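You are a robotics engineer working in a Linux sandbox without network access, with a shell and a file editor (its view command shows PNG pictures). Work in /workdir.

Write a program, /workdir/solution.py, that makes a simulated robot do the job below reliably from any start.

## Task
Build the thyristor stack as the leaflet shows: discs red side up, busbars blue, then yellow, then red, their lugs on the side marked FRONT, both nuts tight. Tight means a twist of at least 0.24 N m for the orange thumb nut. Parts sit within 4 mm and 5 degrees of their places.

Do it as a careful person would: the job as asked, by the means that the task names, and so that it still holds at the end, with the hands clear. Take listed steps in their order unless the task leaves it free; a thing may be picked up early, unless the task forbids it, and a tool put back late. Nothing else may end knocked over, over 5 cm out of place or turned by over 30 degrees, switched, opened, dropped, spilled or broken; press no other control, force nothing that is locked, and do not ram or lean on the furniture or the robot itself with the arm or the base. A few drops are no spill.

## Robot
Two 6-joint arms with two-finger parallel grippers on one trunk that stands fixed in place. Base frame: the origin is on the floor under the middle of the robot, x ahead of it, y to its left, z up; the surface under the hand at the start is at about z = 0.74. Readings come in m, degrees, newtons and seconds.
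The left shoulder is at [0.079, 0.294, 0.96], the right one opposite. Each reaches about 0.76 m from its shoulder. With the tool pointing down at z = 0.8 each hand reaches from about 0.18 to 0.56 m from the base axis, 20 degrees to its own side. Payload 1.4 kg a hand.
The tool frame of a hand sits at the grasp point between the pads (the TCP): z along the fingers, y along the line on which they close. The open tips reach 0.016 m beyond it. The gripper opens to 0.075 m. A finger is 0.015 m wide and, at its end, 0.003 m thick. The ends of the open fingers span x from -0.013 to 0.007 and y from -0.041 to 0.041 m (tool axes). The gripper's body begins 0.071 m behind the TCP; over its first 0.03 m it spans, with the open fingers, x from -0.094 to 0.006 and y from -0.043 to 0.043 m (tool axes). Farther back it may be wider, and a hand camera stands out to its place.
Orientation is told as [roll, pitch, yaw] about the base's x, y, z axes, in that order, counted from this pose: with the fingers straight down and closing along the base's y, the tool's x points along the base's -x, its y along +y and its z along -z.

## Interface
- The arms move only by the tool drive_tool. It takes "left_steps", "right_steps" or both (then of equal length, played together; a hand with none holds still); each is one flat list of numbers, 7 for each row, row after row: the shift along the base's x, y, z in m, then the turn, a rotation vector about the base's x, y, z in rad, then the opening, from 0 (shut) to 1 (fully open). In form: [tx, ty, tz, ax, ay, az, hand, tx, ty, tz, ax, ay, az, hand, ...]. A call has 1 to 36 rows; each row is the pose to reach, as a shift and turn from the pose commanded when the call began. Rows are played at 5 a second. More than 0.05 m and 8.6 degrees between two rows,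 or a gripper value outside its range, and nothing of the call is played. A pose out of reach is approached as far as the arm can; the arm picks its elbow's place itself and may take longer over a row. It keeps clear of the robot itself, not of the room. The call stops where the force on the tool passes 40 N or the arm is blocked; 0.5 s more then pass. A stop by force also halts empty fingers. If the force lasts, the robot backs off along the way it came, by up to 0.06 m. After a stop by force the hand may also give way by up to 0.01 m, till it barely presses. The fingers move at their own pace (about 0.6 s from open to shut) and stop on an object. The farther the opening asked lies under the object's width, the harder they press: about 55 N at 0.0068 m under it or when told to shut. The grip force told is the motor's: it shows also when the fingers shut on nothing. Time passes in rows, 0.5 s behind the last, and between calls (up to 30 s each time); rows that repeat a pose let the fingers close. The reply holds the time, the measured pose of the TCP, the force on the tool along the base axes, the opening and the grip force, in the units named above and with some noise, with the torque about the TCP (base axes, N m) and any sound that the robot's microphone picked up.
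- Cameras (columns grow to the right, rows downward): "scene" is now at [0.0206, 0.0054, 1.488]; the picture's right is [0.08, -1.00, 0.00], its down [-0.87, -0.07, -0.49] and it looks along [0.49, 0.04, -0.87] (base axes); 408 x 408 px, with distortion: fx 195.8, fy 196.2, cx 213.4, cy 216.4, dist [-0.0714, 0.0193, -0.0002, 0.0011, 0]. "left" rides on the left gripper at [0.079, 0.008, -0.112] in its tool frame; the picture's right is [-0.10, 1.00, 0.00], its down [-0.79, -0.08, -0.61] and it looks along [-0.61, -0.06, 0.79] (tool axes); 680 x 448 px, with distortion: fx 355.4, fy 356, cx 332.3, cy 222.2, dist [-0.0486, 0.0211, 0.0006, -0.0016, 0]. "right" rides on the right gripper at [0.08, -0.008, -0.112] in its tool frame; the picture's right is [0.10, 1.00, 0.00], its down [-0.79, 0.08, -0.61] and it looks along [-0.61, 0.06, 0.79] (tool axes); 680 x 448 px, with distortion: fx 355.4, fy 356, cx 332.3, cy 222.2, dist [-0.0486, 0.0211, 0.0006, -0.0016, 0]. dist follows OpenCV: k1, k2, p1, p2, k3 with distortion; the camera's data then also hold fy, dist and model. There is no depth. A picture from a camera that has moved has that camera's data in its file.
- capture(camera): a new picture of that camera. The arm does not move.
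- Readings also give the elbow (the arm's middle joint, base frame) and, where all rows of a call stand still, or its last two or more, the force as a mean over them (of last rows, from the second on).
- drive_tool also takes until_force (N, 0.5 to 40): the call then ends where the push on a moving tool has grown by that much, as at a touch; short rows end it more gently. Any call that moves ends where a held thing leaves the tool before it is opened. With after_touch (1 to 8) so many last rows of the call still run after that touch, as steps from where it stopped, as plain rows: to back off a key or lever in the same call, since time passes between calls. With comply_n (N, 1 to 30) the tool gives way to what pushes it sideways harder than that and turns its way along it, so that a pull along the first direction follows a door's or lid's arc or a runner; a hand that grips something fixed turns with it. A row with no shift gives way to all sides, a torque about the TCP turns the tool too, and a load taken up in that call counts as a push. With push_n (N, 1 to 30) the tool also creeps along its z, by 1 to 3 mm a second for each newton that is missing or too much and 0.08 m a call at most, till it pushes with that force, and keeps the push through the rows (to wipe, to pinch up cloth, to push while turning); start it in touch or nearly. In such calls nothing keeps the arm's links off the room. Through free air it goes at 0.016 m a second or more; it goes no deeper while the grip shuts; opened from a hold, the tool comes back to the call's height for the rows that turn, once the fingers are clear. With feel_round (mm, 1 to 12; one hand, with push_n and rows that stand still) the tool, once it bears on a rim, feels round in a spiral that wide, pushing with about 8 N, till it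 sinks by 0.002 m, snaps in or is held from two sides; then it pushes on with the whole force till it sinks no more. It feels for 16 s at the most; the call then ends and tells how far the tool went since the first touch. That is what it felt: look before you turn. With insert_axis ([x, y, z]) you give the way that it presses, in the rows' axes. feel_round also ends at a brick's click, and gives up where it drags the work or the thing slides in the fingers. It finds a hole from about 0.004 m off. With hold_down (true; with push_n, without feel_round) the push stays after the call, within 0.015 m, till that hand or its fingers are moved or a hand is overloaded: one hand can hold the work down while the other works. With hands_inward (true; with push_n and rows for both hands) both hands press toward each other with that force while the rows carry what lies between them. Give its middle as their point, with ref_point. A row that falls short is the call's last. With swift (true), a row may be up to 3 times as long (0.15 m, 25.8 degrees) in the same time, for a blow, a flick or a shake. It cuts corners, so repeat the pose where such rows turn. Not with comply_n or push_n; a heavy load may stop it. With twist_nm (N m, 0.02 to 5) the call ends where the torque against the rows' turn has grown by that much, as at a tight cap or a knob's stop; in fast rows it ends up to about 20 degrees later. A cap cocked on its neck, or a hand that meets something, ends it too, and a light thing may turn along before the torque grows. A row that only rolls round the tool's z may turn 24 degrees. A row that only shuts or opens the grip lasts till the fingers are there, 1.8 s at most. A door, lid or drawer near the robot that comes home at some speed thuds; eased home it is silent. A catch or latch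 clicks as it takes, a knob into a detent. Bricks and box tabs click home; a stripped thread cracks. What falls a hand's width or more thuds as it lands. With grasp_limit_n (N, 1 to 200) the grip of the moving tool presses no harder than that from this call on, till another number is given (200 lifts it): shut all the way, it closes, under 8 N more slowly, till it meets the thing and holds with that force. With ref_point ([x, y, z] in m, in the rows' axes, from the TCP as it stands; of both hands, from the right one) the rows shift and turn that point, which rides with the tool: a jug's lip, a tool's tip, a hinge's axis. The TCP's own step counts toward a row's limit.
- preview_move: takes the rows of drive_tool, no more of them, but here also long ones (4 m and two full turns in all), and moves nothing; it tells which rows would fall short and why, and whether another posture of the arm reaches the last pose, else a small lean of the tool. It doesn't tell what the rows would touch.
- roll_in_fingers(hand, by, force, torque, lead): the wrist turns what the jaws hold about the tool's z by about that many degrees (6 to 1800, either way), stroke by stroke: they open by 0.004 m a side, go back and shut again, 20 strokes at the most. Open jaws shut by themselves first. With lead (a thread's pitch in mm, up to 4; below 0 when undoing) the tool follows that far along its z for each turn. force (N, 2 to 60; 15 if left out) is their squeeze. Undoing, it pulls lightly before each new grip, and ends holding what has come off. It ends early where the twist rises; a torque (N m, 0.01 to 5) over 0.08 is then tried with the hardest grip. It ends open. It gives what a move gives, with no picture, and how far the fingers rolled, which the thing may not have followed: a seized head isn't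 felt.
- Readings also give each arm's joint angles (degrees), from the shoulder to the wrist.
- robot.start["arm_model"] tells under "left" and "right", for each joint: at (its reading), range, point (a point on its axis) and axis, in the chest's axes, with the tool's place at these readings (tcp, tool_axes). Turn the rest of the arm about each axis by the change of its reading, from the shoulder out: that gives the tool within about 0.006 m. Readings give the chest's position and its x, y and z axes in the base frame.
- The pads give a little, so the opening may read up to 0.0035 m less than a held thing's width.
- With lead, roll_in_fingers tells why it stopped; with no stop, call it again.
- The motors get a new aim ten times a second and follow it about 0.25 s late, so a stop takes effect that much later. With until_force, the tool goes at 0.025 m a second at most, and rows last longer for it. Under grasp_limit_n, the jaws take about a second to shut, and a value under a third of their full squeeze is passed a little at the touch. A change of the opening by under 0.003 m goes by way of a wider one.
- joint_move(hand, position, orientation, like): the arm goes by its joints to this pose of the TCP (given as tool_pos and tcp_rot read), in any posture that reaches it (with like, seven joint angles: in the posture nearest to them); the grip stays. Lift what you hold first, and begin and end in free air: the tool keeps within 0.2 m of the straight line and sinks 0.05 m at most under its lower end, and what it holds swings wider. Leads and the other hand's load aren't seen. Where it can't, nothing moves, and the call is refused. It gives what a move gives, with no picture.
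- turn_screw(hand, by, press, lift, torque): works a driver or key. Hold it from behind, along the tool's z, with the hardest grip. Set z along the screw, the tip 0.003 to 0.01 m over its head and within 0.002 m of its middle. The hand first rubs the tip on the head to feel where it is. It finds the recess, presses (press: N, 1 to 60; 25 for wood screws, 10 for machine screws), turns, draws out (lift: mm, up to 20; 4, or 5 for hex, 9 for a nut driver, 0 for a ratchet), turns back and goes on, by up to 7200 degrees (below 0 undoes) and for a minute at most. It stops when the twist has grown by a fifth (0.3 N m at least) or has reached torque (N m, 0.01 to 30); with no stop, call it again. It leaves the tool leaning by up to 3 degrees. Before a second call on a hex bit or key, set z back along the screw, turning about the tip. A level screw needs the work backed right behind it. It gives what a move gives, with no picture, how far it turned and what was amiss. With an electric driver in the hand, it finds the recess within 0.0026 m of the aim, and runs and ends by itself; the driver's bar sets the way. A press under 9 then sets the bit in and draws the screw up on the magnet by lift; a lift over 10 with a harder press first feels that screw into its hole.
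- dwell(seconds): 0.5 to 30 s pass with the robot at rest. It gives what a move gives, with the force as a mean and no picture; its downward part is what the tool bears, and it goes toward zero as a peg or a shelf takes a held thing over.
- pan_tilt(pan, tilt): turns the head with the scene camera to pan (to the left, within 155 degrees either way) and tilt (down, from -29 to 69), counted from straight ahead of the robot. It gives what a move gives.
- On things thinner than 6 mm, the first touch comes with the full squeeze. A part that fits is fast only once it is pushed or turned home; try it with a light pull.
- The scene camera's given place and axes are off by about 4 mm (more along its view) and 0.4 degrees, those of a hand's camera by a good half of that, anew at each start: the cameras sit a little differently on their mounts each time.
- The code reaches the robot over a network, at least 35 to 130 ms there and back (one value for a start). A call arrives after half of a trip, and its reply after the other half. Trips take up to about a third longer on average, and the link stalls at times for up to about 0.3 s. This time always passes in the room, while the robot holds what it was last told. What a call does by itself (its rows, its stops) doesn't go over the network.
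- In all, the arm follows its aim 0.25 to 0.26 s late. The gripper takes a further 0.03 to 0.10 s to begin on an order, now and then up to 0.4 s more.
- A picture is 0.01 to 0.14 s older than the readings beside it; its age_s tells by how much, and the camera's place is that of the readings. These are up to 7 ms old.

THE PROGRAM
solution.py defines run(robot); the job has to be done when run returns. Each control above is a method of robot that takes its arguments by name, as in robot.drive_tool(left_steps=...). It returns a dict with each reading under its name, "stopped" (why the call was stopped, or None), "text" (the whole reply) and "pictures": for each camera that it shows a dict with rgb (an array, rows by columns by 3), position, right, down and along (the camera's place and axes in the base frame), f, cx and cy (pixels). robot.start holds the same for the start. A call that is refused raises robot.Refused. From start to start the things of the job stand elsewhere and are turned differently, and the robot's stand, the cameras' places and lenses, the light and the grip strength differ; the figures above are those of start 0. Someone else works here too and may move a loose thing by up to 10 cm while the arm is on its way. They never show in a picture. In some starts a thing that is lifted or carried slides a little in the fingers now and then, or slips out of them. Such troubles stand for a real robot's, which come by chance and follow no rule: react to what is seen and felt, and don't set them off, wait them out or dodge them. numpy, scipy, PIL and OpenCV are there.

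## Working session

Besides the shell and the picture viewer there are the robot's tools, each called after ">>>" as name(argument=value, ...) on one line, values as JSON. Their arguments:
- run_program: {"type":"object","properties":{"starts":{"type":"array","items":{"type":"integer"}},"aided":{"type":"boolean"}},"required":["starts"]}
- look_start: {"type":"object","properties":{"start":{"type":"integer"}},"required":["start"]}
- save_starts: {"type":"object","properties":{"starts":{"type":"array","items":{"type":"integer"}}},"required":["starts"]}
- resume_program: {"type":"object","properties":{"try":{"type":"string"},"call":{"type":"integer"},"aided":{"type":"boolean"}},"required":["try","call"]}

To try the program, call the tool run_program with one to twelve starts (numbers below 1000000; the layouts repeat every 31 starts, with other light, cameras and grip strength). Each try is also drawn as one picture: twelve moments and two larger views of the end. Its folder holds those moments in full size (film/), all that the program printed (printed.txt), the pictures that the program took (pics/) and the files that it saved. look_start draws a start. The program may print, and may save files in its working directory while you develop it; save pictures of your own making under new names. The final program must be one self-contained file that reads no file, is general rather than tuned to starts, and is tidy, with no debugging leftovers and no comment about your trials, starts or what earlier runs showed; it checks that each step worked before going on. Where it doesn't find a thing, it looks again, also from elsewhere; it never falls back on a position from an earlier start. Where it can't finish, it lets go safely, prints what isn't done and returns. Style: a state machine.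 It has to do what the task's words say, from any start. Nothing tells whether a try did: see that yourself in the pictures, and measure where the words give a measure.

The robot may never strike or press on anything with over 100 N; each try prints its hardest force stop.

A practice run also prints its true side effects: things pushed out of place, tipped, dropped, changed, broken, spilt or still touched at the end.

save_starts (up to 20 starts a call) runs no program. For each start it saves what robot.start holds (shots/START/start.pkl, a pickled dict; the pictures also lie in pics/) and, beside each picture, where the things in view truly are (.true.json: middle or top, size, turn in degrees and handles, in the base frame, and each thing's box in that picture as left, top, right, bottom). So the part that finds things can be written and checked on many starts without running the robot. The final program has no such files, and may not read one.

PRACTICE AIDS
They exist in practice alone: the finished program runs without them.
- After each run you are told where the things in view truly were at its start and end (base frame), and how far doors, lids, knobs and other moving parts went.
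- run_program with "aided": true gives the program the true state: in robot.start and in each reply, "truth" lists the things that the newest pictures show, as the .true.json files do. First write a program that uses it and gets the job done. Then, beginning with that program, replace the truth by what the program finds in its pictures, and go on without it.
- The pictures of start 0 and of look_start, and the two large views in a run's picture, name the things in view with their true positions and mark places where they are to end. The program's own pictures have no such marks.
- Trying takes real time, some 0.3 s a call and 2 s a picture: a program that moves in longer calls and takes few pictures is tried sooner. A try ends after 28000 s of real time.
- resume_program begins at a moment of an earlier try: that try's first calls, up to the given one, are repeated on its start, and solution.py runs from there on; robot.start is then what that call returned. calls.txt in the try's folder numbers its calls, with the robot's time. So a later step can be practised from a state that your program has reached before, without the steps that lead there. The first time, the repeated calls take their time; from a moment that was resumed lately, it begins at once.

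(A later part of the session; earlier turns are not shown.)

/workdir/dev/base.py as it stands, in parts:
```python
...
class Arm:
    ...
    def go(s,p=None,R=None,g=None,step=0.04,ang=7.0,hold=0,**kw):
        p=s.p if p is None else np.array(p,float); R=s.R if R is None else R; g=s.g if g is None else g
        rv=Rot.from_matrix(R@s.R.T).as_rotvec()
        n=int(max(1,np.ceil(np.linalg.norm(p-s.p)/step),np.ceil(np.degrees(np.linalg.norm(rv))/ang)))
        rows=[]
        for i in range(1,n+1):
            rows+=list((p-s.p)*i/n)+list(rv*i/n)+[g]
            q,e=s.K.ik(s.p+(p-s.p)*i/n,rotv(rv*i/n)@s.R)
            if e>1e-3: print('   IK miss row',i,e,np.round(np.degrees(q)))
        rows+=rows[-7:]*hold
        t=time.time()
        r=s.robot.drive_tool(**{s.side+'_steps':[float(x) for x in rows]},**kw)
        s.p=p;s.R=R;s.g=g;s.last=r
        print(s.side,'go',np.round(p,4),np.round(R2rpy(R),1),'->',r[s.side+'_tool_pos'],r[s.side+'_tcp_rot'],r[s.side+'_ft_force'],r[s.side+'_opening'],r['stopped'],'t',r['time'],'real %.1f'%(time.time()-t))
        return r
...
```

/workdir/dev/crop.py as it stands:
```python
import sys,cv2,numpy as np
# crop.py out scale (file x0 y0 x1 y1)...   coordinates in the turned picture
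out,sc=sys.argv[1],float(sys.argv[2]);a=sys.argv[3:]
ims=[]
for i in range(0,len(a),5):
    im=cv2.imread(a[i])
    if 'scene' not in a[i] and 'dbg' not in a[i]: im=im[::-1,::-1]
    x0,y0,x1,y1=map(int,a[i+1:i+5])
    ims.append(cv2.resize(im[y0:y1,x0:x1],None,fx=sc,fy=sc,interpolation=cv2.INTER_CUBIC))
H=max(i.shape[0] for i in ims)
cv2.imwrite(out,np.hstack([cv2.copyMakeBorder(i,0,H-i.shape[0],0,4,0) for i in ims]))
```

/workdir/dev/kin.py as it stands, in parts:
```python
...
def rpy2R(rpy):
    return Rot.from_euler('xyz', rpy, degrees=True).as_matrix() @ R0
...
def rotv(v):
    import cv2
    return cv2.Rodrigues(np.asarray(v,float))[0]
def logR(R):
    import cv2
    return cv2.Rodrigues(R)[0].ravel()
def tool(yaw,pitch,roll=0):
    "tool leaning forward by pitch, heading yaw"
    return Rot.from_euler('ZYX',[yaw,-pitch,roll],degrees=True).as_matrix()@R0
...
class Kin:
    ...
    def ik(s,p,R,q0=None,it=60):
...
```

View /workdir/m.png

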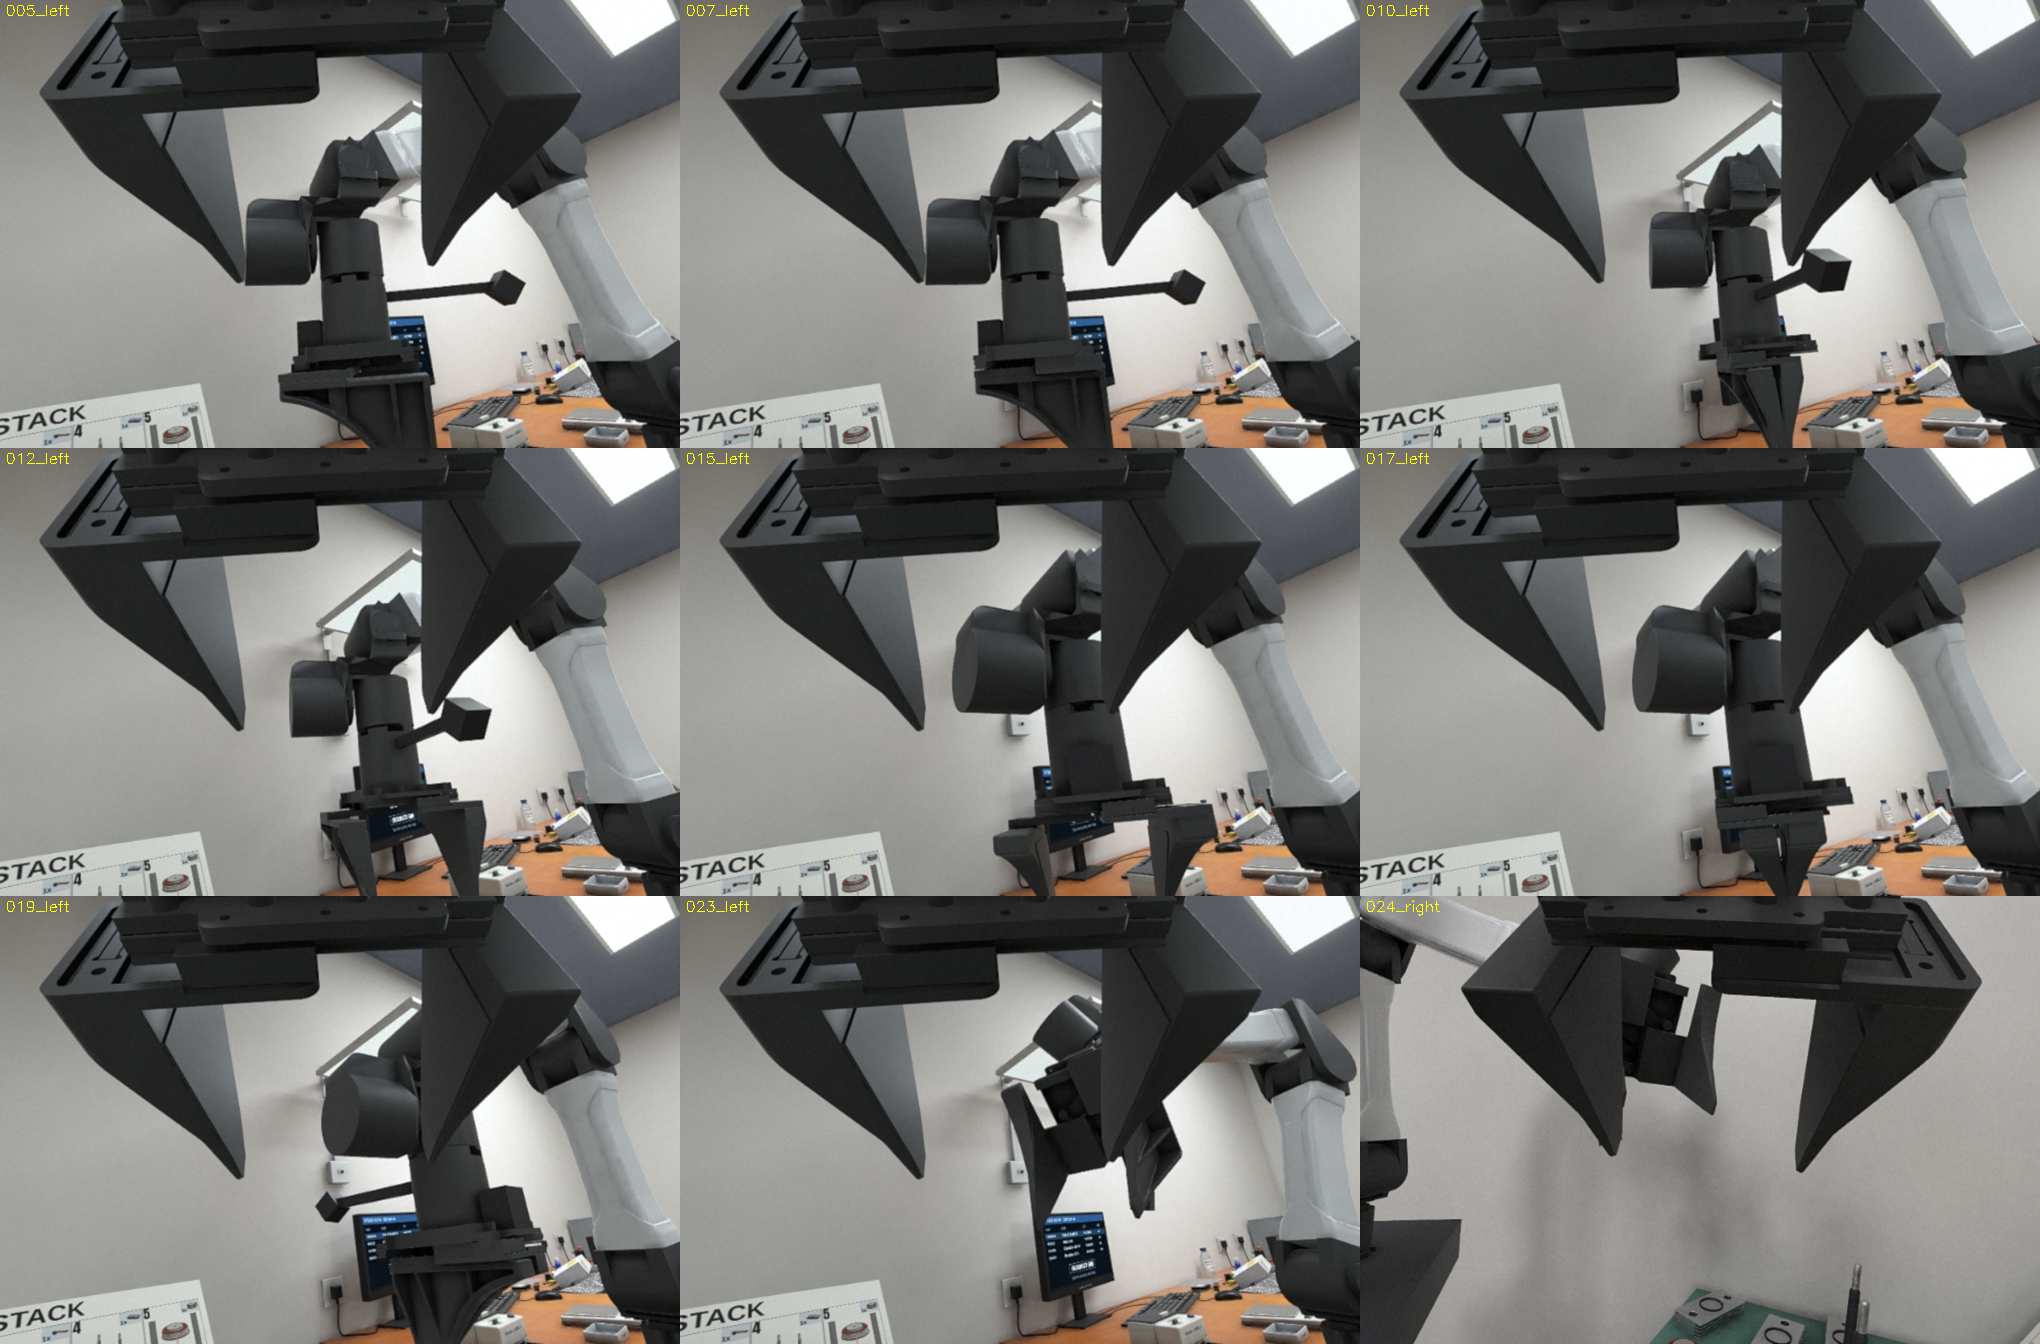

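View /workdir/m2.png

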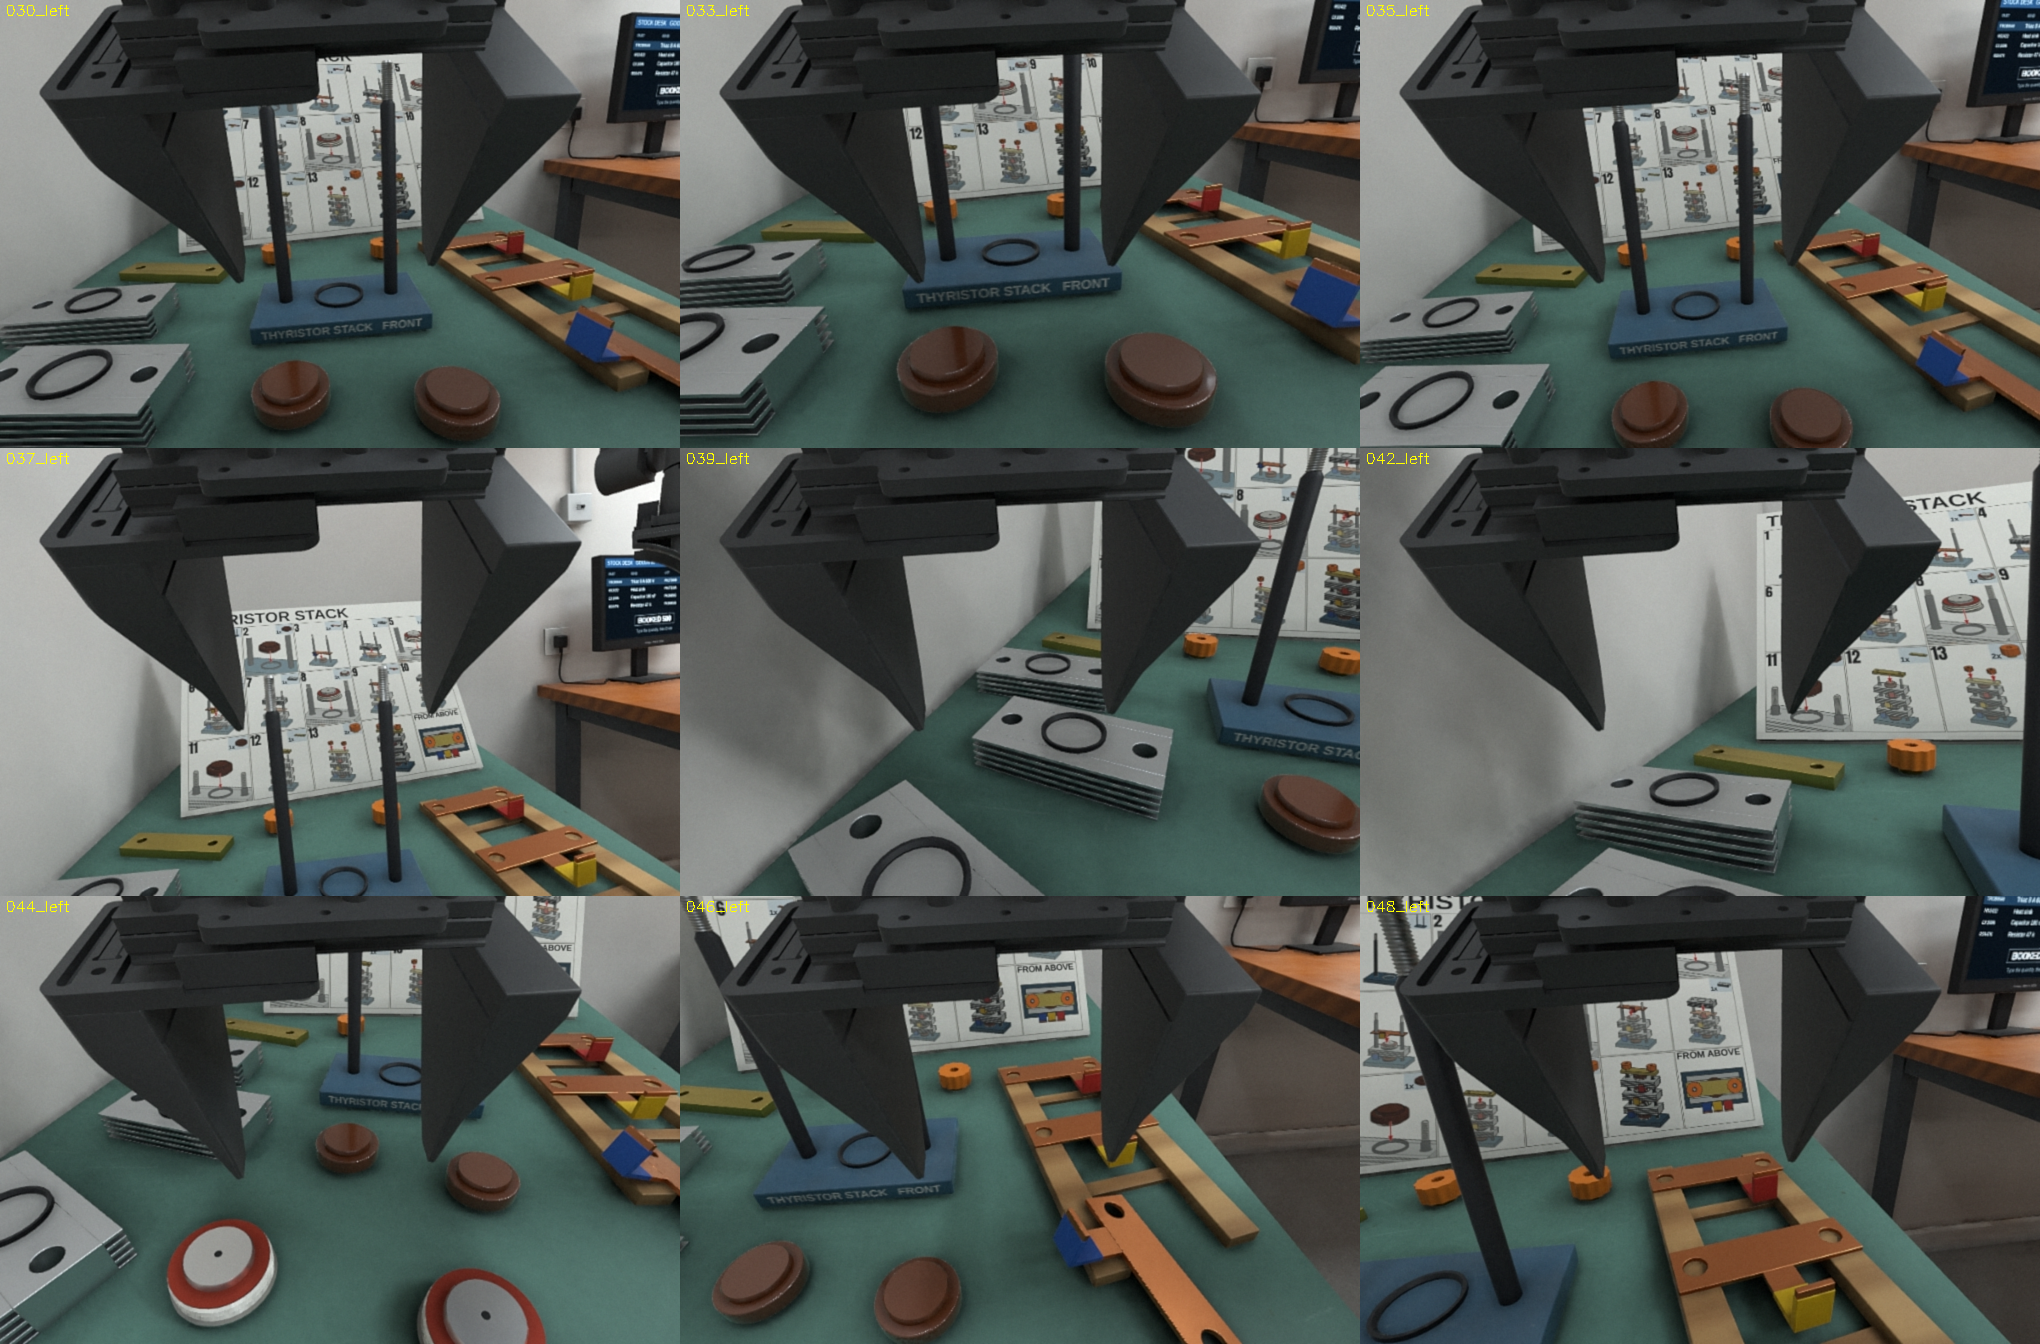

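```bash
cd /workdir; P=runs/006_start0/pics; python3 dev/crop.py a.png 4 $P/033_left.png 200 170 500 440 $P/039_left.png 280 230 510 390;  python3 dev/crop.py b.png 4 $P/048_left.png 270 240 530 448 $P/044_left.png 40 300 290 448; python3 -c "
import cv2,numpy as np
a=cv2.imread('a.png');b=cv2.imread('b.png');W=max(a.shape[1],b.shape[1])
cv2.imwrite('m.png',np.vstack([cv2.copyMakeBorder(i,0,0,0,W-i.shape[1],0) for i in (a,b)]))"; cat $P/033_left.json; ls $P | head -20
```

```text
{"position": [0.3961, 0.14, 0.8592], "right": [0.7641, 0.6431, 0.0505], "down": [0.2062, -0.3175, 0.9256], "along": [0.6113, -0.6968, -0.3752], "f": 355.4, "cx": 332.3, "cy": 222.2, "fy": 356.0, "dist": [-0.0486, 0.0211, 0.0006, -0.0016, 0], "model": "radial", "age_s": 0.024}000_left.json
000_left.png
000_right.json
000_right.png
000_scene.json
000_scene.png
005_left.json
005_left.png
007_left.json
007_left.png
010_left.json
010_left.png
012_left.json
012_left.png
015_left.json
015_left.png
017_left.json
017_left.png
019_left.json
019_left.png
```

View /workdir/m.png

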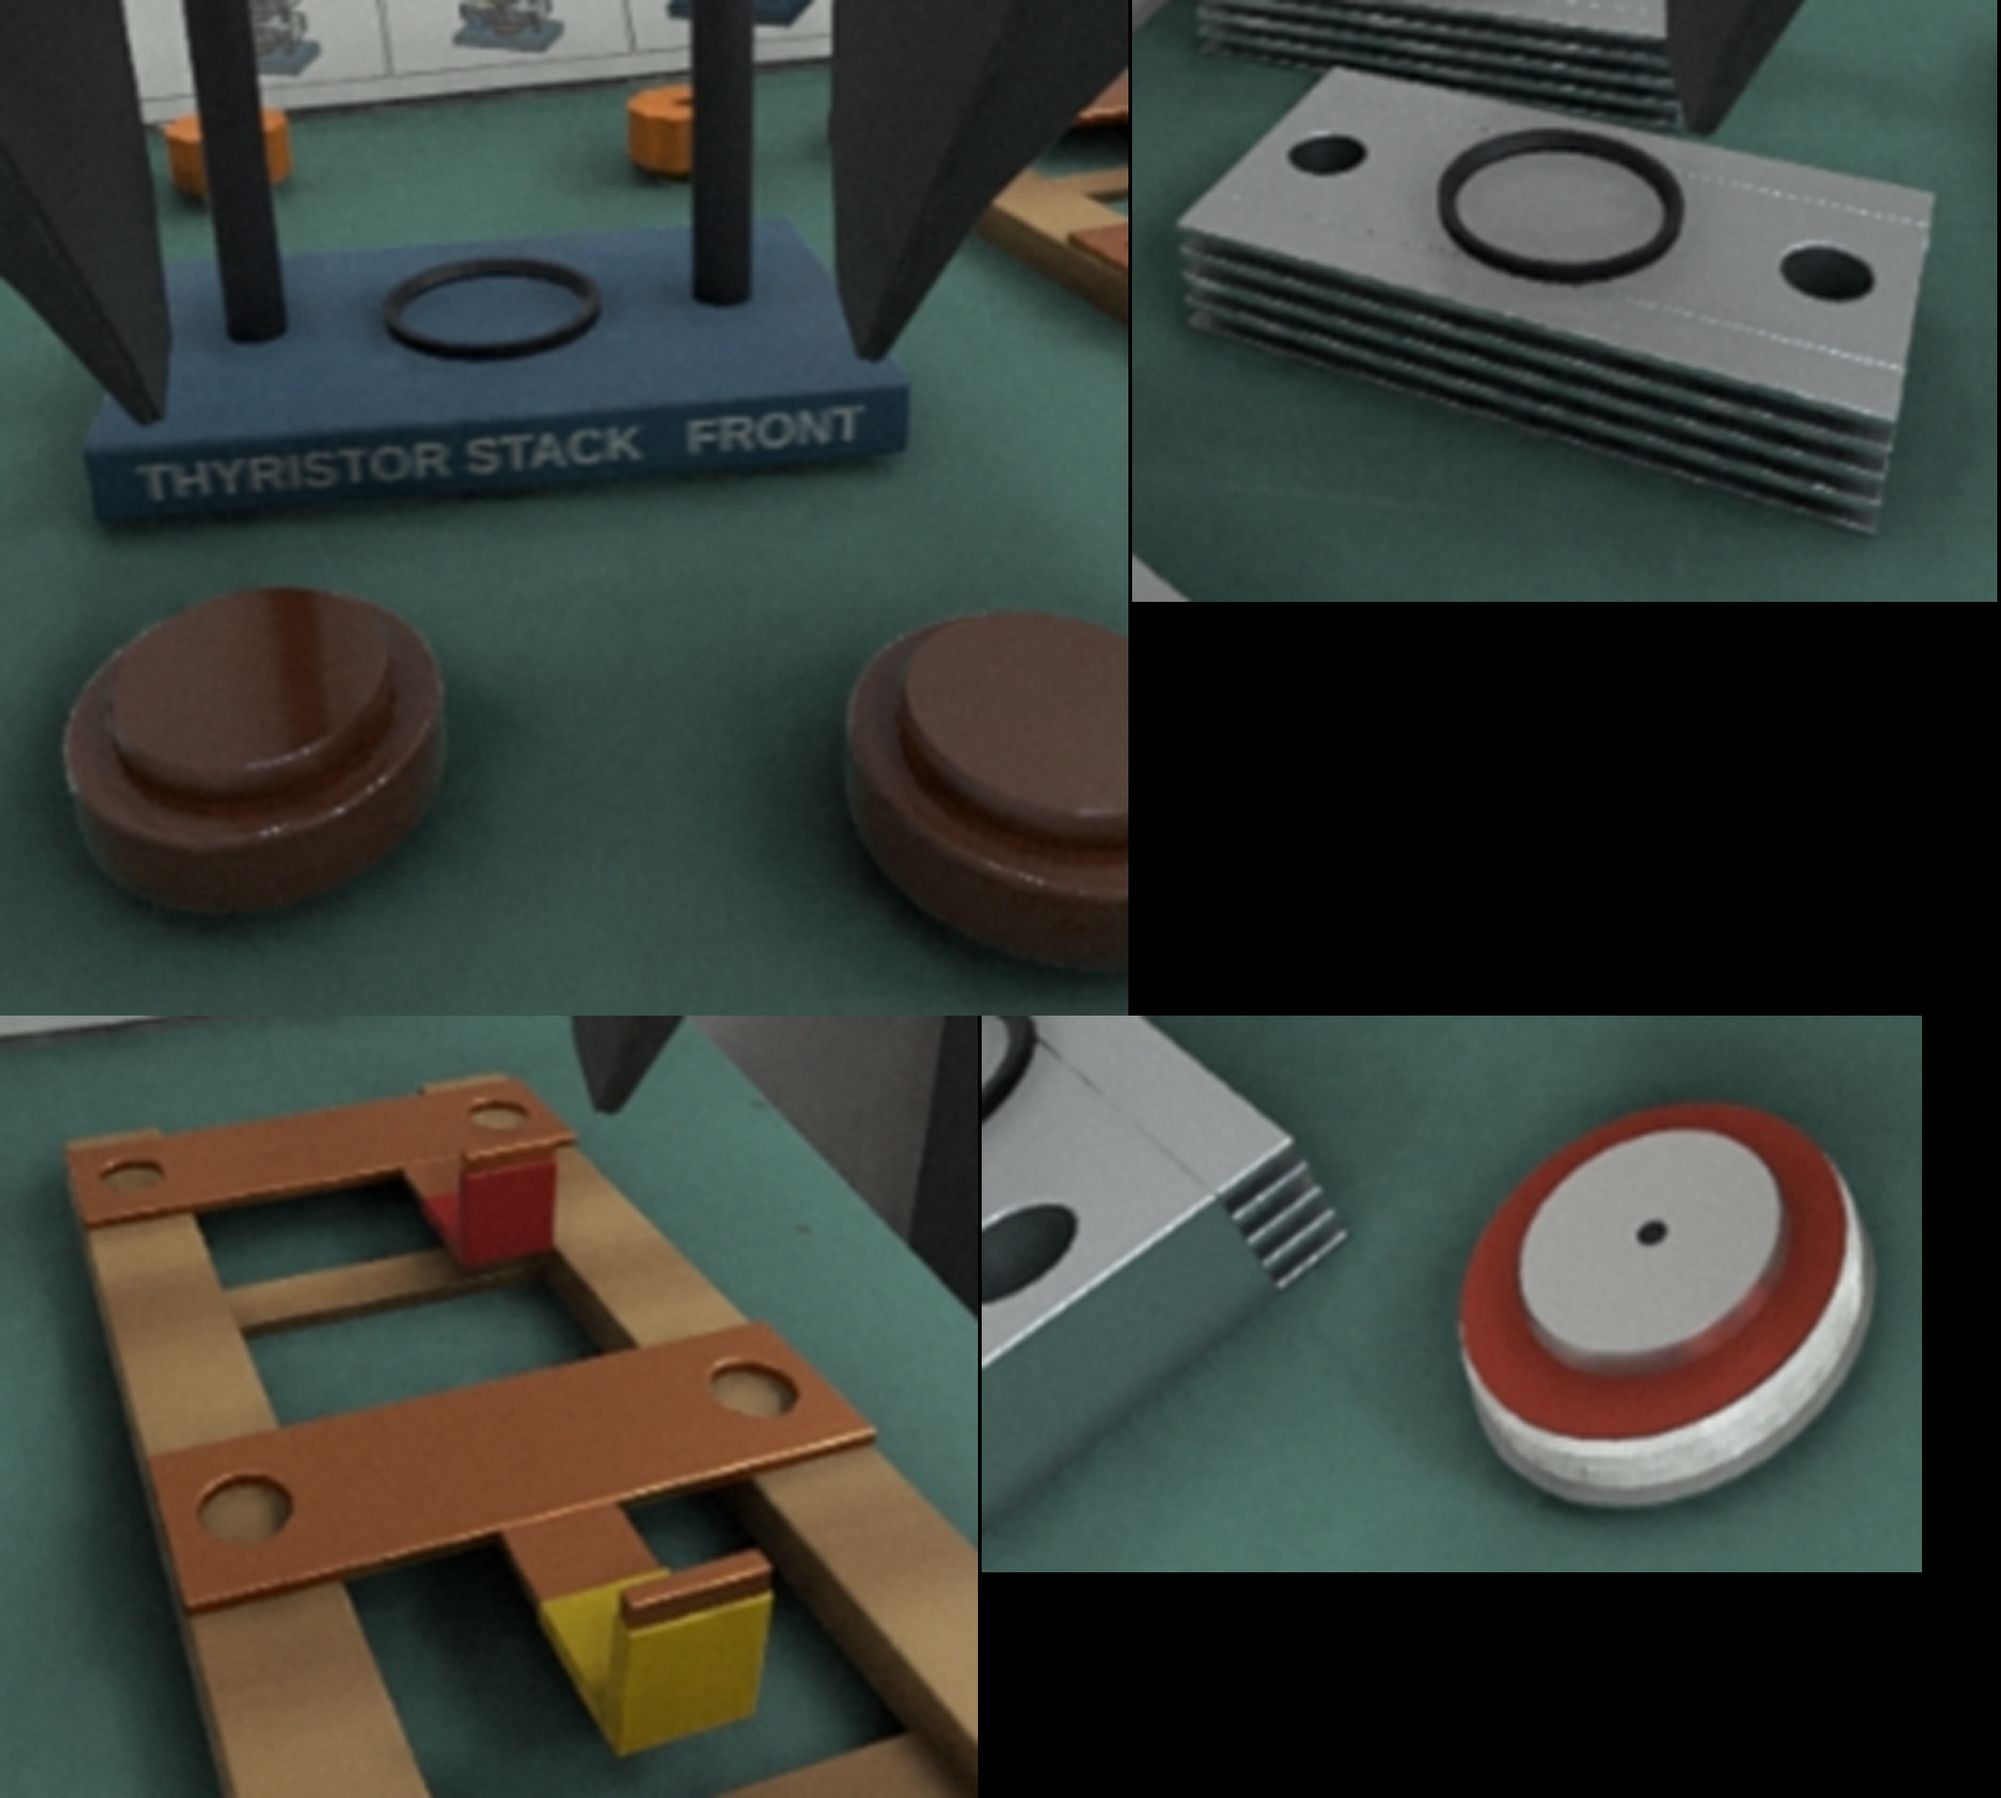

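```bash
cd /workdir; cat > dev/collect.py <<'E'
def grip_points():
    P=[]
    for y in (-.055,0,.055):
        for x,z in [(0,.016),(0,-.02),(-.03,-.03),(0.006,-.065),(-.045,-.065),(-.094,-.065),(-.094,-.09),(0.006,-.09)]:
            P.append((x,y,z))
    P+=[(.087,0,-.122),(.04,0,-.12),(-.045,0,-.13),(-.1,0,-.17),(-.045,0,-.17)]
    return np.array(P)
GP=grip_points()
def clear(p,R,foot):
    W=p+GP@R.T
    if W[:,2].min()<0.80: return False
    X=np.array([-1,-1,0])/2**.5;Y=np.array([1,-1,0])/2**.5
    d=W-foot;x=d@X;y=d@Y
    for sx in(-.041,.041):
        dist=np.sqrt((x-sx)**2+y**2+np.maximum(0,W[:,2]-.928)**2)
        if dist.min()<.045:return False
    if y.max()>0.12 or x.min()<-.22: return False
    return True
LOG=[]
def snap(robot,A):
    r=robot.capture(camera=A.side)
    d={k:v for k,v in A.last.items() if k not in('text','pictures')}
    d['pic']=r['pictures'][A.side];d['side']=A.side;d['truth']=r.get('truth');d['cmd']=(A.p.copy(),A.R.copy(),A.g)
    LOG.append(d)
def path_ok(A,p,R,foot):
    rv=logR(R@A.R.T);q=None
    for t in np.linspace(0,1,12)[1:]:
        pp=A.p+(p-A.p)*t;RR=rotv(rv*t)@A.R
        if not clear(pp,RR,foot):return False
        q,e=A.K.ik(pp,RR,q)
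        if e>1e-4 or np.degrees(q[2])<30: return False
    return True
def run(robot):
    rng=np.random.default_rng(int(abs(robot.start['left_tool_pos'][1])*1e4))
    L=Arm(robot,'left'); Rr=Arm(robot,'right')
    r=robot.start
    L.go([0.25,0.42,1.0],tool(0,10));Rr.go([0.25,-0.42,1.0],tool(0,10))
    r=robot.capture(camera='scene')
    tr=r['truth'];tr=tr['things'] if isinstance(tr,dict) else tr
    LOG.append(dict(side='scene',pic=r['pictures']['scene'],truth=tr,start={k:v for k,v in robot.start.items() if k!='pictures'}))
    foot=np.array([t for t in tr if t['name']=='stack foot'][0]['centre']);foot[2]=0.75
    for A,yaw0 in((L,-40),(Rr,35)):
        A.go([0.33,0.2*(1 if A is L else -1),0.98],tool(yaw0*.7,25))
        n=0
        for k in range(3000):
            yaw=yaw0+rng.uniform(-40,40);pit=rng.uniform(0,45)
            R=tool(yaw,pit,rng.normal()*4)
            view=R@np.array([-np.sin(np.radians(22)),0,np.cos(np.radians(22))])
            cam=foot+rng.normal(size=3)*[.04,.04,.02]-view*rng.uniform(.18,.4)
            p=cam-R@np.array([.079,0,-.112])
            if not path_ok(A,p,R,foot):continue
            A.go(p,R,1.0 if n%4 else rng.choice([0,.25,.5,.75]),hold=1);snap(robot,A);n+=1
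            if n>=22:break
        A.go([A.p[0],A.p[1],max(A.p[2],.97)],g=1)
        A.go([0.33,0.2*(1 if A is L else -1),0.98],tool(yaw0*.7,25))
        A.go([0.25,0.42*(1 if A is L else -1),1.0],tool(0,10))
    L.go([0.33,0.17,1.0],tool(-40,35));L.go([0.36,0.0,0.99],tool(-85,65))
    for y,g in [(0,0),(90,0),(90,1),(-60,1)]:
        Rr.go([0.33,-0.12,0.94],tool(y,0),g,hold=3);L.last=Rr.last;snap(robot,L)
    pickle.dump(LOG,open('log.pkl','wb'))
E
cat dev/kin.py dev/base.py dev/collect.py > solution.py; sed -i "s/^        print(s.side,'go'/        if r['stopped']: print(s.side,'go'/" solution.py
```

```text
(no output)
```

>>> run_program(starts=[0,7,21], aided=true)

```text
start 0: the program crashed; ended at 4 s after 3 calls; force stops 0; side effects: none; picture: runs/007_start0/film.png
truly, at the start (base frame, m): brown insulator middle [0.5, 0.069, 0.749], turned -132.0 degrees; blue-tipped busbar middle [0.346, -0.058, 0.763], turned 152.0 degrees; cooling block middle [0.541, 0.25, 0.752], turned -158.0 degrees; disc thyristor middle [0.462, 0.17, 0.75], turned -149.0 degrees; yellow-tipped busbar middle [0.42, -0.149, 0.762], turned -125.0 degrees; cooling block middle [0.596, 0.146, 0.752], turned -142.0 degrees; disc thyristor middle [0.373, 0.094, 0.75], turned 146.0 degrees; red-tipped busbar middle [0.501, -0.207, 0.762], turned -125.0 degrees; cooling block middle [0.692, 0.11, 0.752], turned -137.0 degrees; brown insulator middle [0.427, 0.022, 0.749], turned 24.0 degrees; clamp bar middle [0.74, 0.024, 0.745], turned -149.0 degrees; orange thumb nut middle [0.677, -0.064, 0.75], turned 118.0 degrees; orange thumb nut middle [0.585, -0.144, 0.75], turned 67.0 degrees; busbar rest middle [0.434, -0.159, 0.745], turned -125.0 degrees;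 stack foot middle [0.544, -0.021, 0.834], turned -135.0 degrees
truly, at the end (base frame, m): brown insulator middle [0.5, 0.069, 0.749], turned -132.0 degrees; blue-tipped busbar middle [0.346, -0.058, 0.763], turned 152.0 degrees; cooling block middle [0.541, 0.25, 0.752], turned -158.0 degrees; disc thyristor middle [0.462, 0.17, 0.75], turned -149.0 degrees; yellow-tipped busbar middle [0.42, -0.149, 0.762], turned -125.0 degrees; cooling block middle [0.596, 0.146, 0.752], turned -142.0 degrees; disc thyristor middle [0.373, 0.094, 0.75], turned 146.0 degrees; red-tipped busbar middle [0.501, -0.207, 0.762], turned -125.0 degrees; cooling block middle [0.692, 0.11, 0.752], turned -137.0 degrees; brown insulator middle [0.427, 0.022, 0.749], turned 24.0 degrees; clamp bar middle [0.74, 0.024, 0.745], turned -149.0 degrees; orange thumb nut middle [0.677, -0.064, 0.75], turned 118.0 degrees; orange thumb nut middle [0.585, -0.144, 0.75], turned 67.0 degrees; busbar rest middle [0.434, -0.159, 0.745], turned -125.0 degrees
Traceback (most recent call last):
  File "solution.py", line 113, in run
    foot=np.array([t for t in tr if t['name']=='stack foot'][0]['centre']);foot[2]=0.75
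                  ~~~~~~~~~~~~~~~~~~~~~~~~~~~~~~~~~~~~~~~~~~^^^
IndexError: list index out of range

start 7: the program ran to its end; ended at 110 s after 109 calls; force stops 1, the hardest at 40 N; side effects: none; picture: runs/007_start7/film.png
truly, at the start (base frame, m): brown insulator middle [0.46, -0.034, 0.749], turned -133.0 degrees; blue-tipped busbar middle [0.296, -0.105, 0.761], turned 146.0 degrees; cooling block middle [0.52, 0.143, 0.752], turned 48.0 degrees; disc thyristor middle [0.424, 0.043, 0.75], turned -141.0 degrees; yellow-tipped busbar middle [0.342, -0.22, 0.762], turned -139.0 degrees; cooling block middle [0.547, 0.035, 0.752], turned -125.0 degrees; disc thyristor middle [0.342, -0.022, 0.75], turned -126.0 degrees; red-tipped busbar middle [0.432, -0.306, 0.762], turned -152.0 degrees; cooling block middle [0.651, 0.006, 0.752], turned -138.0 degrees; brown insulator middle [0.405, -0.07, 0.749], turned -140.0 degrees; clamp bar middle [0.7, -0.077, 0.745], turned -132.0 degrees; orange thumb nut middle [0.629, -0.143, 0.75], turned -144.0 degrees; orange thumb nut middle [0.532, -0.223, 0.75], turned -156.0 degrees; busbar rest middle [0.353, -0.233, 0.745], turned -139.0 degrees; stack foot middle [0.509, -0.127, 0.834], turned -135.0 degrees; leaflet middle [0.717, -0.324, 0.873], turned -144.0 degrees
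truly, at the end (base frame, m): brown insulator middle [0.46, -0.034, 0.749], turned -133.0 degrees; blue-tipped busbar middle [0.296, -0.105, 0.761], turned 146.0 degrees; cooling block middle [0.52, 0.143, 0.752], turned 48.0 degrees; disc thyristor middle [0.424, 0.043, 0.75], turned -141.0 degrees; yellow-tipped busbar middle [0.342, -0.22, 0.762], turned -139.0 degrees; cooling block middle [0.547, 0.035, 0.752], turned -125.0 degrees; disc thyristor middle [0.342, -0.022, 0.75], turned -126.0 degrees; red-tipped busbar middle [0.432, -0.306, 0.762], turned -152.0 degrees; brown insulator middle [0.405, -0.07, 0.749], turned -140.0 degrees; orange thumb nut middle [0.532, -0.223, 0.75], turned -156.0 degrees; busbar rest middle [0.353, -0.233, 0.745], turned -139.0 degrees; stack foot middle [0.509, -0.126, 0.834], turned -136.0 degrees
left go [0.25 0.42 1.  ] [  0. -10.   0.] -> [0.2388, 0.3725, 0.9997] [-0.3, -6.7, -1.5] [1.3, 1.3, -1.3] 0.075 stopped in row 10 (left hand): the arm was blocked; the commanded pose is now the measured one t 2.7 real 2.5
right go [ 0.25 -0.42  1.  ] [  0. -10.   0.] -> [0.3403, -0.2064, 0.9736] [-0.6, 0.1, -0.1] [-1.1, 0.3, -0.4] 0.075 stopped in row 2 (left hand): the arm was blocked; the commanded pose is now the measured one t 3.6 real 0.9
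left go [0.25 0.42 1.  ] [  0. -10.   0.] -> [0.2573, 0.3586, 1.0151] [-6.3, -16.8, -14.3] [0.5, 0.8, -0.1] 0.0746 stopped in row 5 (left hand): the force on the tool passed its limit at 40 N (the readings are from after the stop); the commanded pose is now the measured one t 51.9 real 2.1

start 21: the program crashed; ended at 4 s after 3 calls; force stops 0; side effects: none; picture: runs/007_start21/film.png
truly, at the start (base frame, m): brown insulator middle [0.511, 0.08, 0.749], turned -130.0 degrees; blue-tipped busbar middle [0.292, -0.013, 0.762], turned -140.0 degrees; cooling block middle [0.52, 0.207, 0.752], turned -128.0 degrees; disc thyristor middle [0.433, 0.125, 0.75], turned -133.0 degrees; yellow-tipped busbar middle [0.356, -0.089, 0.762], turned -140.0 degrees; cooling block middle [0.584, 0.148, 0.752], turned -142.0 degrees; disc thyristor middle [0.384, 0.053, 0.75], turned 109.0 degrees; red-tipped busbar middle [0.445, -0.145, 0.762], turned -138.0 degrees; cooling block middle [0.689, 0.127, 0.752], turned 32.0 degrees; brown insulator middle [0.441, -0.008, 0.749], turned 0.0 degrees; clamp bar middle [0.736, 0.028, 0.745], turned -121.0 degrees; orange thumb nut middle [0.657, -0.072, 0.75], turned -163.0 degrees; orange thumb nut middle [0.576, -0.142, 0.75], turned -148.0 degrees; busbar rest middle [0.367, -0.103, 0.745], turned -140.0 degrees; stack foot middle [0.544, -0.021, 0.834], turned -135.0 degrees
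truly, at the end (base frame, m): brown insulator middle [0.511, 0.08, 0.749], turned -130.0 degrees; blue-tipped busbar middle [0.292, -0.013, 0.762], turned -140.0 degrees; cooling block middle [0.52, 0.207, 0.752], turned -128.0 degrees; disc thyristor middle [0.433, 0.125, 0.75], turned -133.0 degrees; yellow-tipped busbar middle [0.356, -0.089, 0.762], turned -140.0 degrees; cooling block middle [0.584, 0.148, 0.752], turned -142.0 degrees; disc thyristor middle [0.384, 0.053, 0.75], turned 109.0 degrees; red-tipped busbar middle [0.445, -0.145, 0.762], turned -138.0 degrees; cooling block middle [0.689, 0.127, 0.752], turned 32.0 degrees; brown insulator middle [0.441, -0.008, 0.749], turned 0.0 degrees; clamp bar middle [0.736, 0.028, 0.745], turned -121.0 degrees; orange thumb nut middle [0.576, -0.142, 0.75], turned -148.0 degrees; busbar rest middle [0.367, -0.103, 0.745], turned -140.0 degrees
truly, parts that move: printer lid turns from 0 (shut) to 110 (open) degrees: -0 at the start, -0 to -0 on the way, -0 at the end
Traceback (most recent call last):
  File "solution.py", line 113, in run
    foot=np.array([t for t in tr if t['name']=='stack foot'][0]['centre']);foot[2]=0.75
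                  ~~~~~~~~~~~~~~~~~~~~~~~~~~~~~~~~~~~~~~~~~~^^^
IndexError: list index out of range
```

View /workdir/runs/007_start7/film.png

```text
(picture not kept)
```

```bash
cd /workdir; ls runs/007_start7 runs/007_start7/pics | head -30; python3 - <<'E'
import pickle
L=pickle.load(open('runs/007_start7/log.pkl','rb'))
print(L[0]['truth'][:2])
for i,d in enumerate(L[1:]):
    tr=d['truth']; tr=tr['things'] if isinstance(tr,dict) else tr
    s=d['side']
    print(i+1,s,d[s+'_tool_pos'],d[s+'_tcp_rot'],d['stopped'],[(t['centre'],t['yaw'],t['tilt']) for t in tr if t['name']=='stack foot'])
E
```

```text
runs/007_start7:
calls.txt
film
film.png
log.pkl
pics
printed.txt
solution.py

runs/007_start7/pics:
000_left.json
000_left.png
000_right.json
000_right.png
000_scene.json
000_scene.png
003_scene.json
003_scene.png
006_left.json
006_left.png
009_left.json
009_left.png
011_left.json
011_left.png
013_left.json
013_left.png
016_left.json
016_left.png
018_left.json
018_left.png
[{'name': 'brown insulator', 'centre': [0.46, -0.034, 0.749], 'size': [0.042, 0.042, 0.018], 'yaw': -133.0, 'tilt': 0, 'foot_top_z': [0.74, 0.758]}, {'name': 'blue-tipped busbar', 'centre': [0.296, -0.105, 0.761], 'size': [0.108, 0.065, 0.024], 'yaw': 146.0, 'tilt': 10, 'foot_top_z': [0.739, 0.783]}]
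1 left [0.504, -0.0804, 0.8675] [5.4, -26.7, -76.7] None [([0.509, -0.127, 0.834], -135.0, 0)]
2 left [0.4747, -0.072, 0.8425] [0.2, -40.4, -73.5] None [([0.509, -0.126, 0.834], -136.0, 0)]
3 left [0.351, -0.0271, 0.9065] [0.9, -35.9, -33.5] None [([0.509, -0.126, 0.834], -136.0, 0)]
4 left [0.3756, -0.0924, 0.8984] [5.2, -28.1, -30.7] None [([0.509, -0.126, 0.834], -136.0, 0)]
5 left [0.3938, 0.0038, 0.9273] [-11.0, -23.8, -55.0] None [([0.509, -0.126, 0.834], -136.0, 0)]
6 left [0.3436, -0.0372, 0.8625] [-3.1, -39.3, -33.7] None [([0.509, -0.126, 0.834], -136.0, 0)]
7 left [0.3946, -0.0258, 0.8849] [-8.1, -20.9, -46.8] None [([0.509, -0.126, 0.834], -136.0, 0)]
8 left [0.447, 0.0082, 0.846] [-1.3, -39.1, -74.1] None [([0.509, -0.126, 0.834], -136.0, 0)]
9 left [0.4421, -0.0032, 0.8833] [-2.7, -32.1, -62.7] None [([0.509, -0.126, 0.834], -136.0, 0)]
10 left [0.331, -0.0477, 0.9495] [-5.1, -24.1, -16.8] None [([0.509, -0.126, 0.834], -136.0, 0)]
11 left [0.3219, -0.1154, 0.8813] [6.6, -37.5, -26.4] None [([0.509, -0.126, 0.834], -136.0, 0)]
12 left [0.4142, 0.074, 0.9713] [-5.1, -31.3, -75.6] None [([0.509, -0.126, 0.834], -136.0, 0)]
13 left [0.4058, -0.0102, 0.9205] [-3.4, -25.2, -37.2] None [([0.509, -0.126, 0.834], -136.0, 0)]
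14 left [0.3599, -0.0193, 0.9189] [-11.2, -32.2, -6.8] None [([0.509, -0.126, 0.834], -136.0, 0)]
15 left [0.3593, 0.0849, 0.9306] [-6.4, -35.9, -69.1] None [([0.509, -0.126, 0.834], -136.0, 0)]
16 left [0.3786, 0.008, 0.9783] [-8.3, -13.3, -43.0] None [([0.509, -0.126, 0.834], -136.0, 0)]
17 left [0.4513, 0.0239, 0.8877] [-7.2, -43.7, -54.0] None [([0.509, -0.126, 0.834], -136.0, 0)]
18 left [0.3902, -0.0181, 0.8779] [-3.4, -23.0, -43.5] None [([0.509, -0.126, 0.834], -136.0, 0)]
19 left [0.4132, 0.0824, 0.9137] [-7.2, -15.2, -61.9] None [([0.509, -0.126, 0.834], -136.0, 0)]
20 left [0.424, 0.011, 0.85] [-7.8, -42.6, -54.3] None [([0.509, -0.126, 0.834], -136.0, 0)]
21 left [0.4358, 0.11, 0.8528] [-2.0, -44.9, -60.7] None [([0.509, -0.126, 0.834], -136.0, 0)]
22 left [0.2826, -0.0712, 0.9634] [-6.2, -32.6, -9.1] None [([0.509, -0.126, 0.834], -136.0, 0)]
23 right [0.4275, 0.0206, 0.9429] [-1.3, -12.1, 22.9] None [([0.509, -0.126, 0.834], -136.0, 0)]
24 right [0.392, 0.0202, 0.9229] [-4.2, -41.0, 21.2] None [([0.509, -0.126, 0.834], -136.0, 0)]
25 right [0.4692, -0.0849, 0.8715] [0.2, -35.8, 70.8] None [([0.509, -0.126, 0.834], -136.0, 0)]
26 right [0.4093, -0.0096, 0.9277] [-4.9, -22.8, 21.4] None [([0.509, -0.126, 0.834], -136.0, 0)]
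27 right [0.4393, 0.011, 0.9719] [-7.3, -14.7, 48.0] None [([0.509, -0.126, 0.834], -136.0, 0)]
28 right [0.3232, -0.1016, 0.8834] [7.0, -47.7, 30.5] None [([0.509, -0.126, 0.834], -136.0, 0)]
29 right [0.393, -0.0754, 0.9143] [4.1, -30.5, 17.8] None [([0.509, -0.126, 0.834], -136.0, 0)]
30 right [0.4129, 0.0376, 0.9028] [-3.6, -20.8, 4.5] None [([0.509, -0.126, 0.834], -136.0, 0)]
31 right [0.3627, -0.0422, 0.8901] [2.7, -33.5, 11.9] None [([0.509, -0.126, 0.834], -136.0, 0)]
32 right [0.3586, -0.0257, 0.8679] [6.9, -41.2, 32.3] None [([0.509, -0.126, 0.834], -136.0, 0)]
33 right [0.4219, -0.0821, 0.9174] [6.7, -35.6, 38.5] None [([0.509, -0.126, 0.834], -136.0, 0)]
34 right [0.3848, -0.0129, 0.8718] [3.9, -42.1, 3.8] None [([0.509, -0.126, 0.834], -136.0, 0)]
35 right [0.3734, -0.0071, 0.87] [6.5, -28.5, 10.8] None [([0.509, -0.126, 0.834], -136.0, 0)]
36 right [0.2546, -0.0052, 0.8928] [-1.1, -43.2, 7.9] None [([0.509, -0.126, 0.834], -136.0, 0)]
37 right [0.2635, 0.0549, 0.8954] [13.6, -47.4, 7.5] None [([0.509, -0.126, 0.834], -136.0, 0)]
38 right [0.393, -0.0582, 0.8383] [2.3, -48.1, 28.4] None [([0.509, -0.126, 0.834], -136.0, 0)]
39 right [0.3022, 0.0659, 0.8991] [0.5, -44.3, 3.2] None [([0.509, -0.126, 0.834], -136.0, 0)]
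40 right [0.4298, 0.0062, 0.9606] [-7.8, -18.5, 10.2] None [([0.509, -0.126, 0.834], -136.0, 0)]
41 right [0.4501, -0.0464, 0.9735] [1.6, -17.4, 28.2] None [([0.509, -0.126, 0.834], -136.0, 0)]
42 right [0.3463, 0.0118, 0.8931] [1.8, -30.2, 11.7] None [([0.509, -0.126, 0.834], -136.0, 0)]
43 right [0.3895, -0.0978, 0.848] [-5.9, -44.8, 45.0] None [([0.509, -0.126, 0.834], -136.0, 0)]
44 right [0.4034, 0.0331, 0.9048] [0.4, -29.6, 1.3] None [([0.509, -0.126, 0.834], -136.0, 0)]
45 left [0.3695, -0.0587, 1.0049] [26.1, -68.0, -122.9] None [([0.509, -0.126, 0.834], -136.0, 0)]
46 left [0.3694, -0.0588, 1.0049] [26.1, -68.0, -122.9] None [([0.509, -0.126, 0.834], -136.0, 0)]
47 left [0.3673, -0.0537, 0.9995] [20.8, -67.7, -117.8] None [([0.509, -0.126, 0.834], -136.0, 0)]
48 left [0.3756, -0.0575, 1.0057] [29.6, -67.2, -125.4] None [([0.509, -0.126, 0.834], -136.0, 0)]
```

```bash
cd /workdir; python3 - <<'E'
s=open('dev/collect.py').read()
s=s.replace("L.go([0.25,0.42,1.0],tool(0,10));Rr.go([0.25,-0.42,1.0],tool(0,10))","L.go([0.26,0.24,1.0],tool(-20,10));Rr.go([0.25,-0.40,1.0],tool(0,10))")
s=s.replace("A.go([0.25,0.42*(1 if A is L else -1),1.0],tool(0,10))","A.go([0.26,0.24 if A is L else -0.4,1.0],tool(-20 if A is L else 0,10))")
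s=s.replace("[t for t in tr if t['name']=='stack foot']","[t for t in tr+robot.start['truth'] if t['name']=='stack foot']")
s=s.replace("A.go([0.33,0.2*(1 if A is L else -1),0.98],tool(yaw0*.7,25))","A.go([0.33,0.15 if A is L else -0.2,0.98],tool(yaw0*.7,25))")
s=s.replace("if y.max()>0.12 or x.min()<-.22: return False","if y.max()>0.12 or x.min()<-.2 or W[:,1].max()>(0.35 if p[1]>.1 and R[1,2]<0 else 0.12): return False")
s=s.replace("L.go([0.33,0.17,1.0],tool(-40,35));L.go([0.36,0.0,0.99],tool(-85,65))","L.go([0.33,0.17,1.0],tool(-40,35));L.go([0.34,0.05,1.0],tool(-85,62))")
s=s.replace("Rr.go([0.33,-0.12,0.94],tool(y,0),g,hold=3)","Rr.go([0.33,-0.14,0.97],tool(y,0),g,hold=3)")
open('dev/collect.py','w').write(s)
s=open('dev/base.py').read()
s=s.replace("s.p=p;s.R=R;s.g=g;s.last=r","s.p=p;s.R=R;s.g=g;s.last=r\n        if r['stopped'] or np.linalg.norm(p-r[s.side+'_tool_pos'])>.02: s.p=np.array(r[s.side+'_tool_pos']);s.R=rpy2R(r[s.side+'_tcp_rot']);print('resync')")
open('dev/base.py','w').write(s)
E
cat dev/kin.py dev/base.py dev/collect.py > solution.py; sed -i "s/^        print(s.side,'go'/        if r['stopped']: print(s.side,'go'/" solution.py
```

```text
(no output)
```

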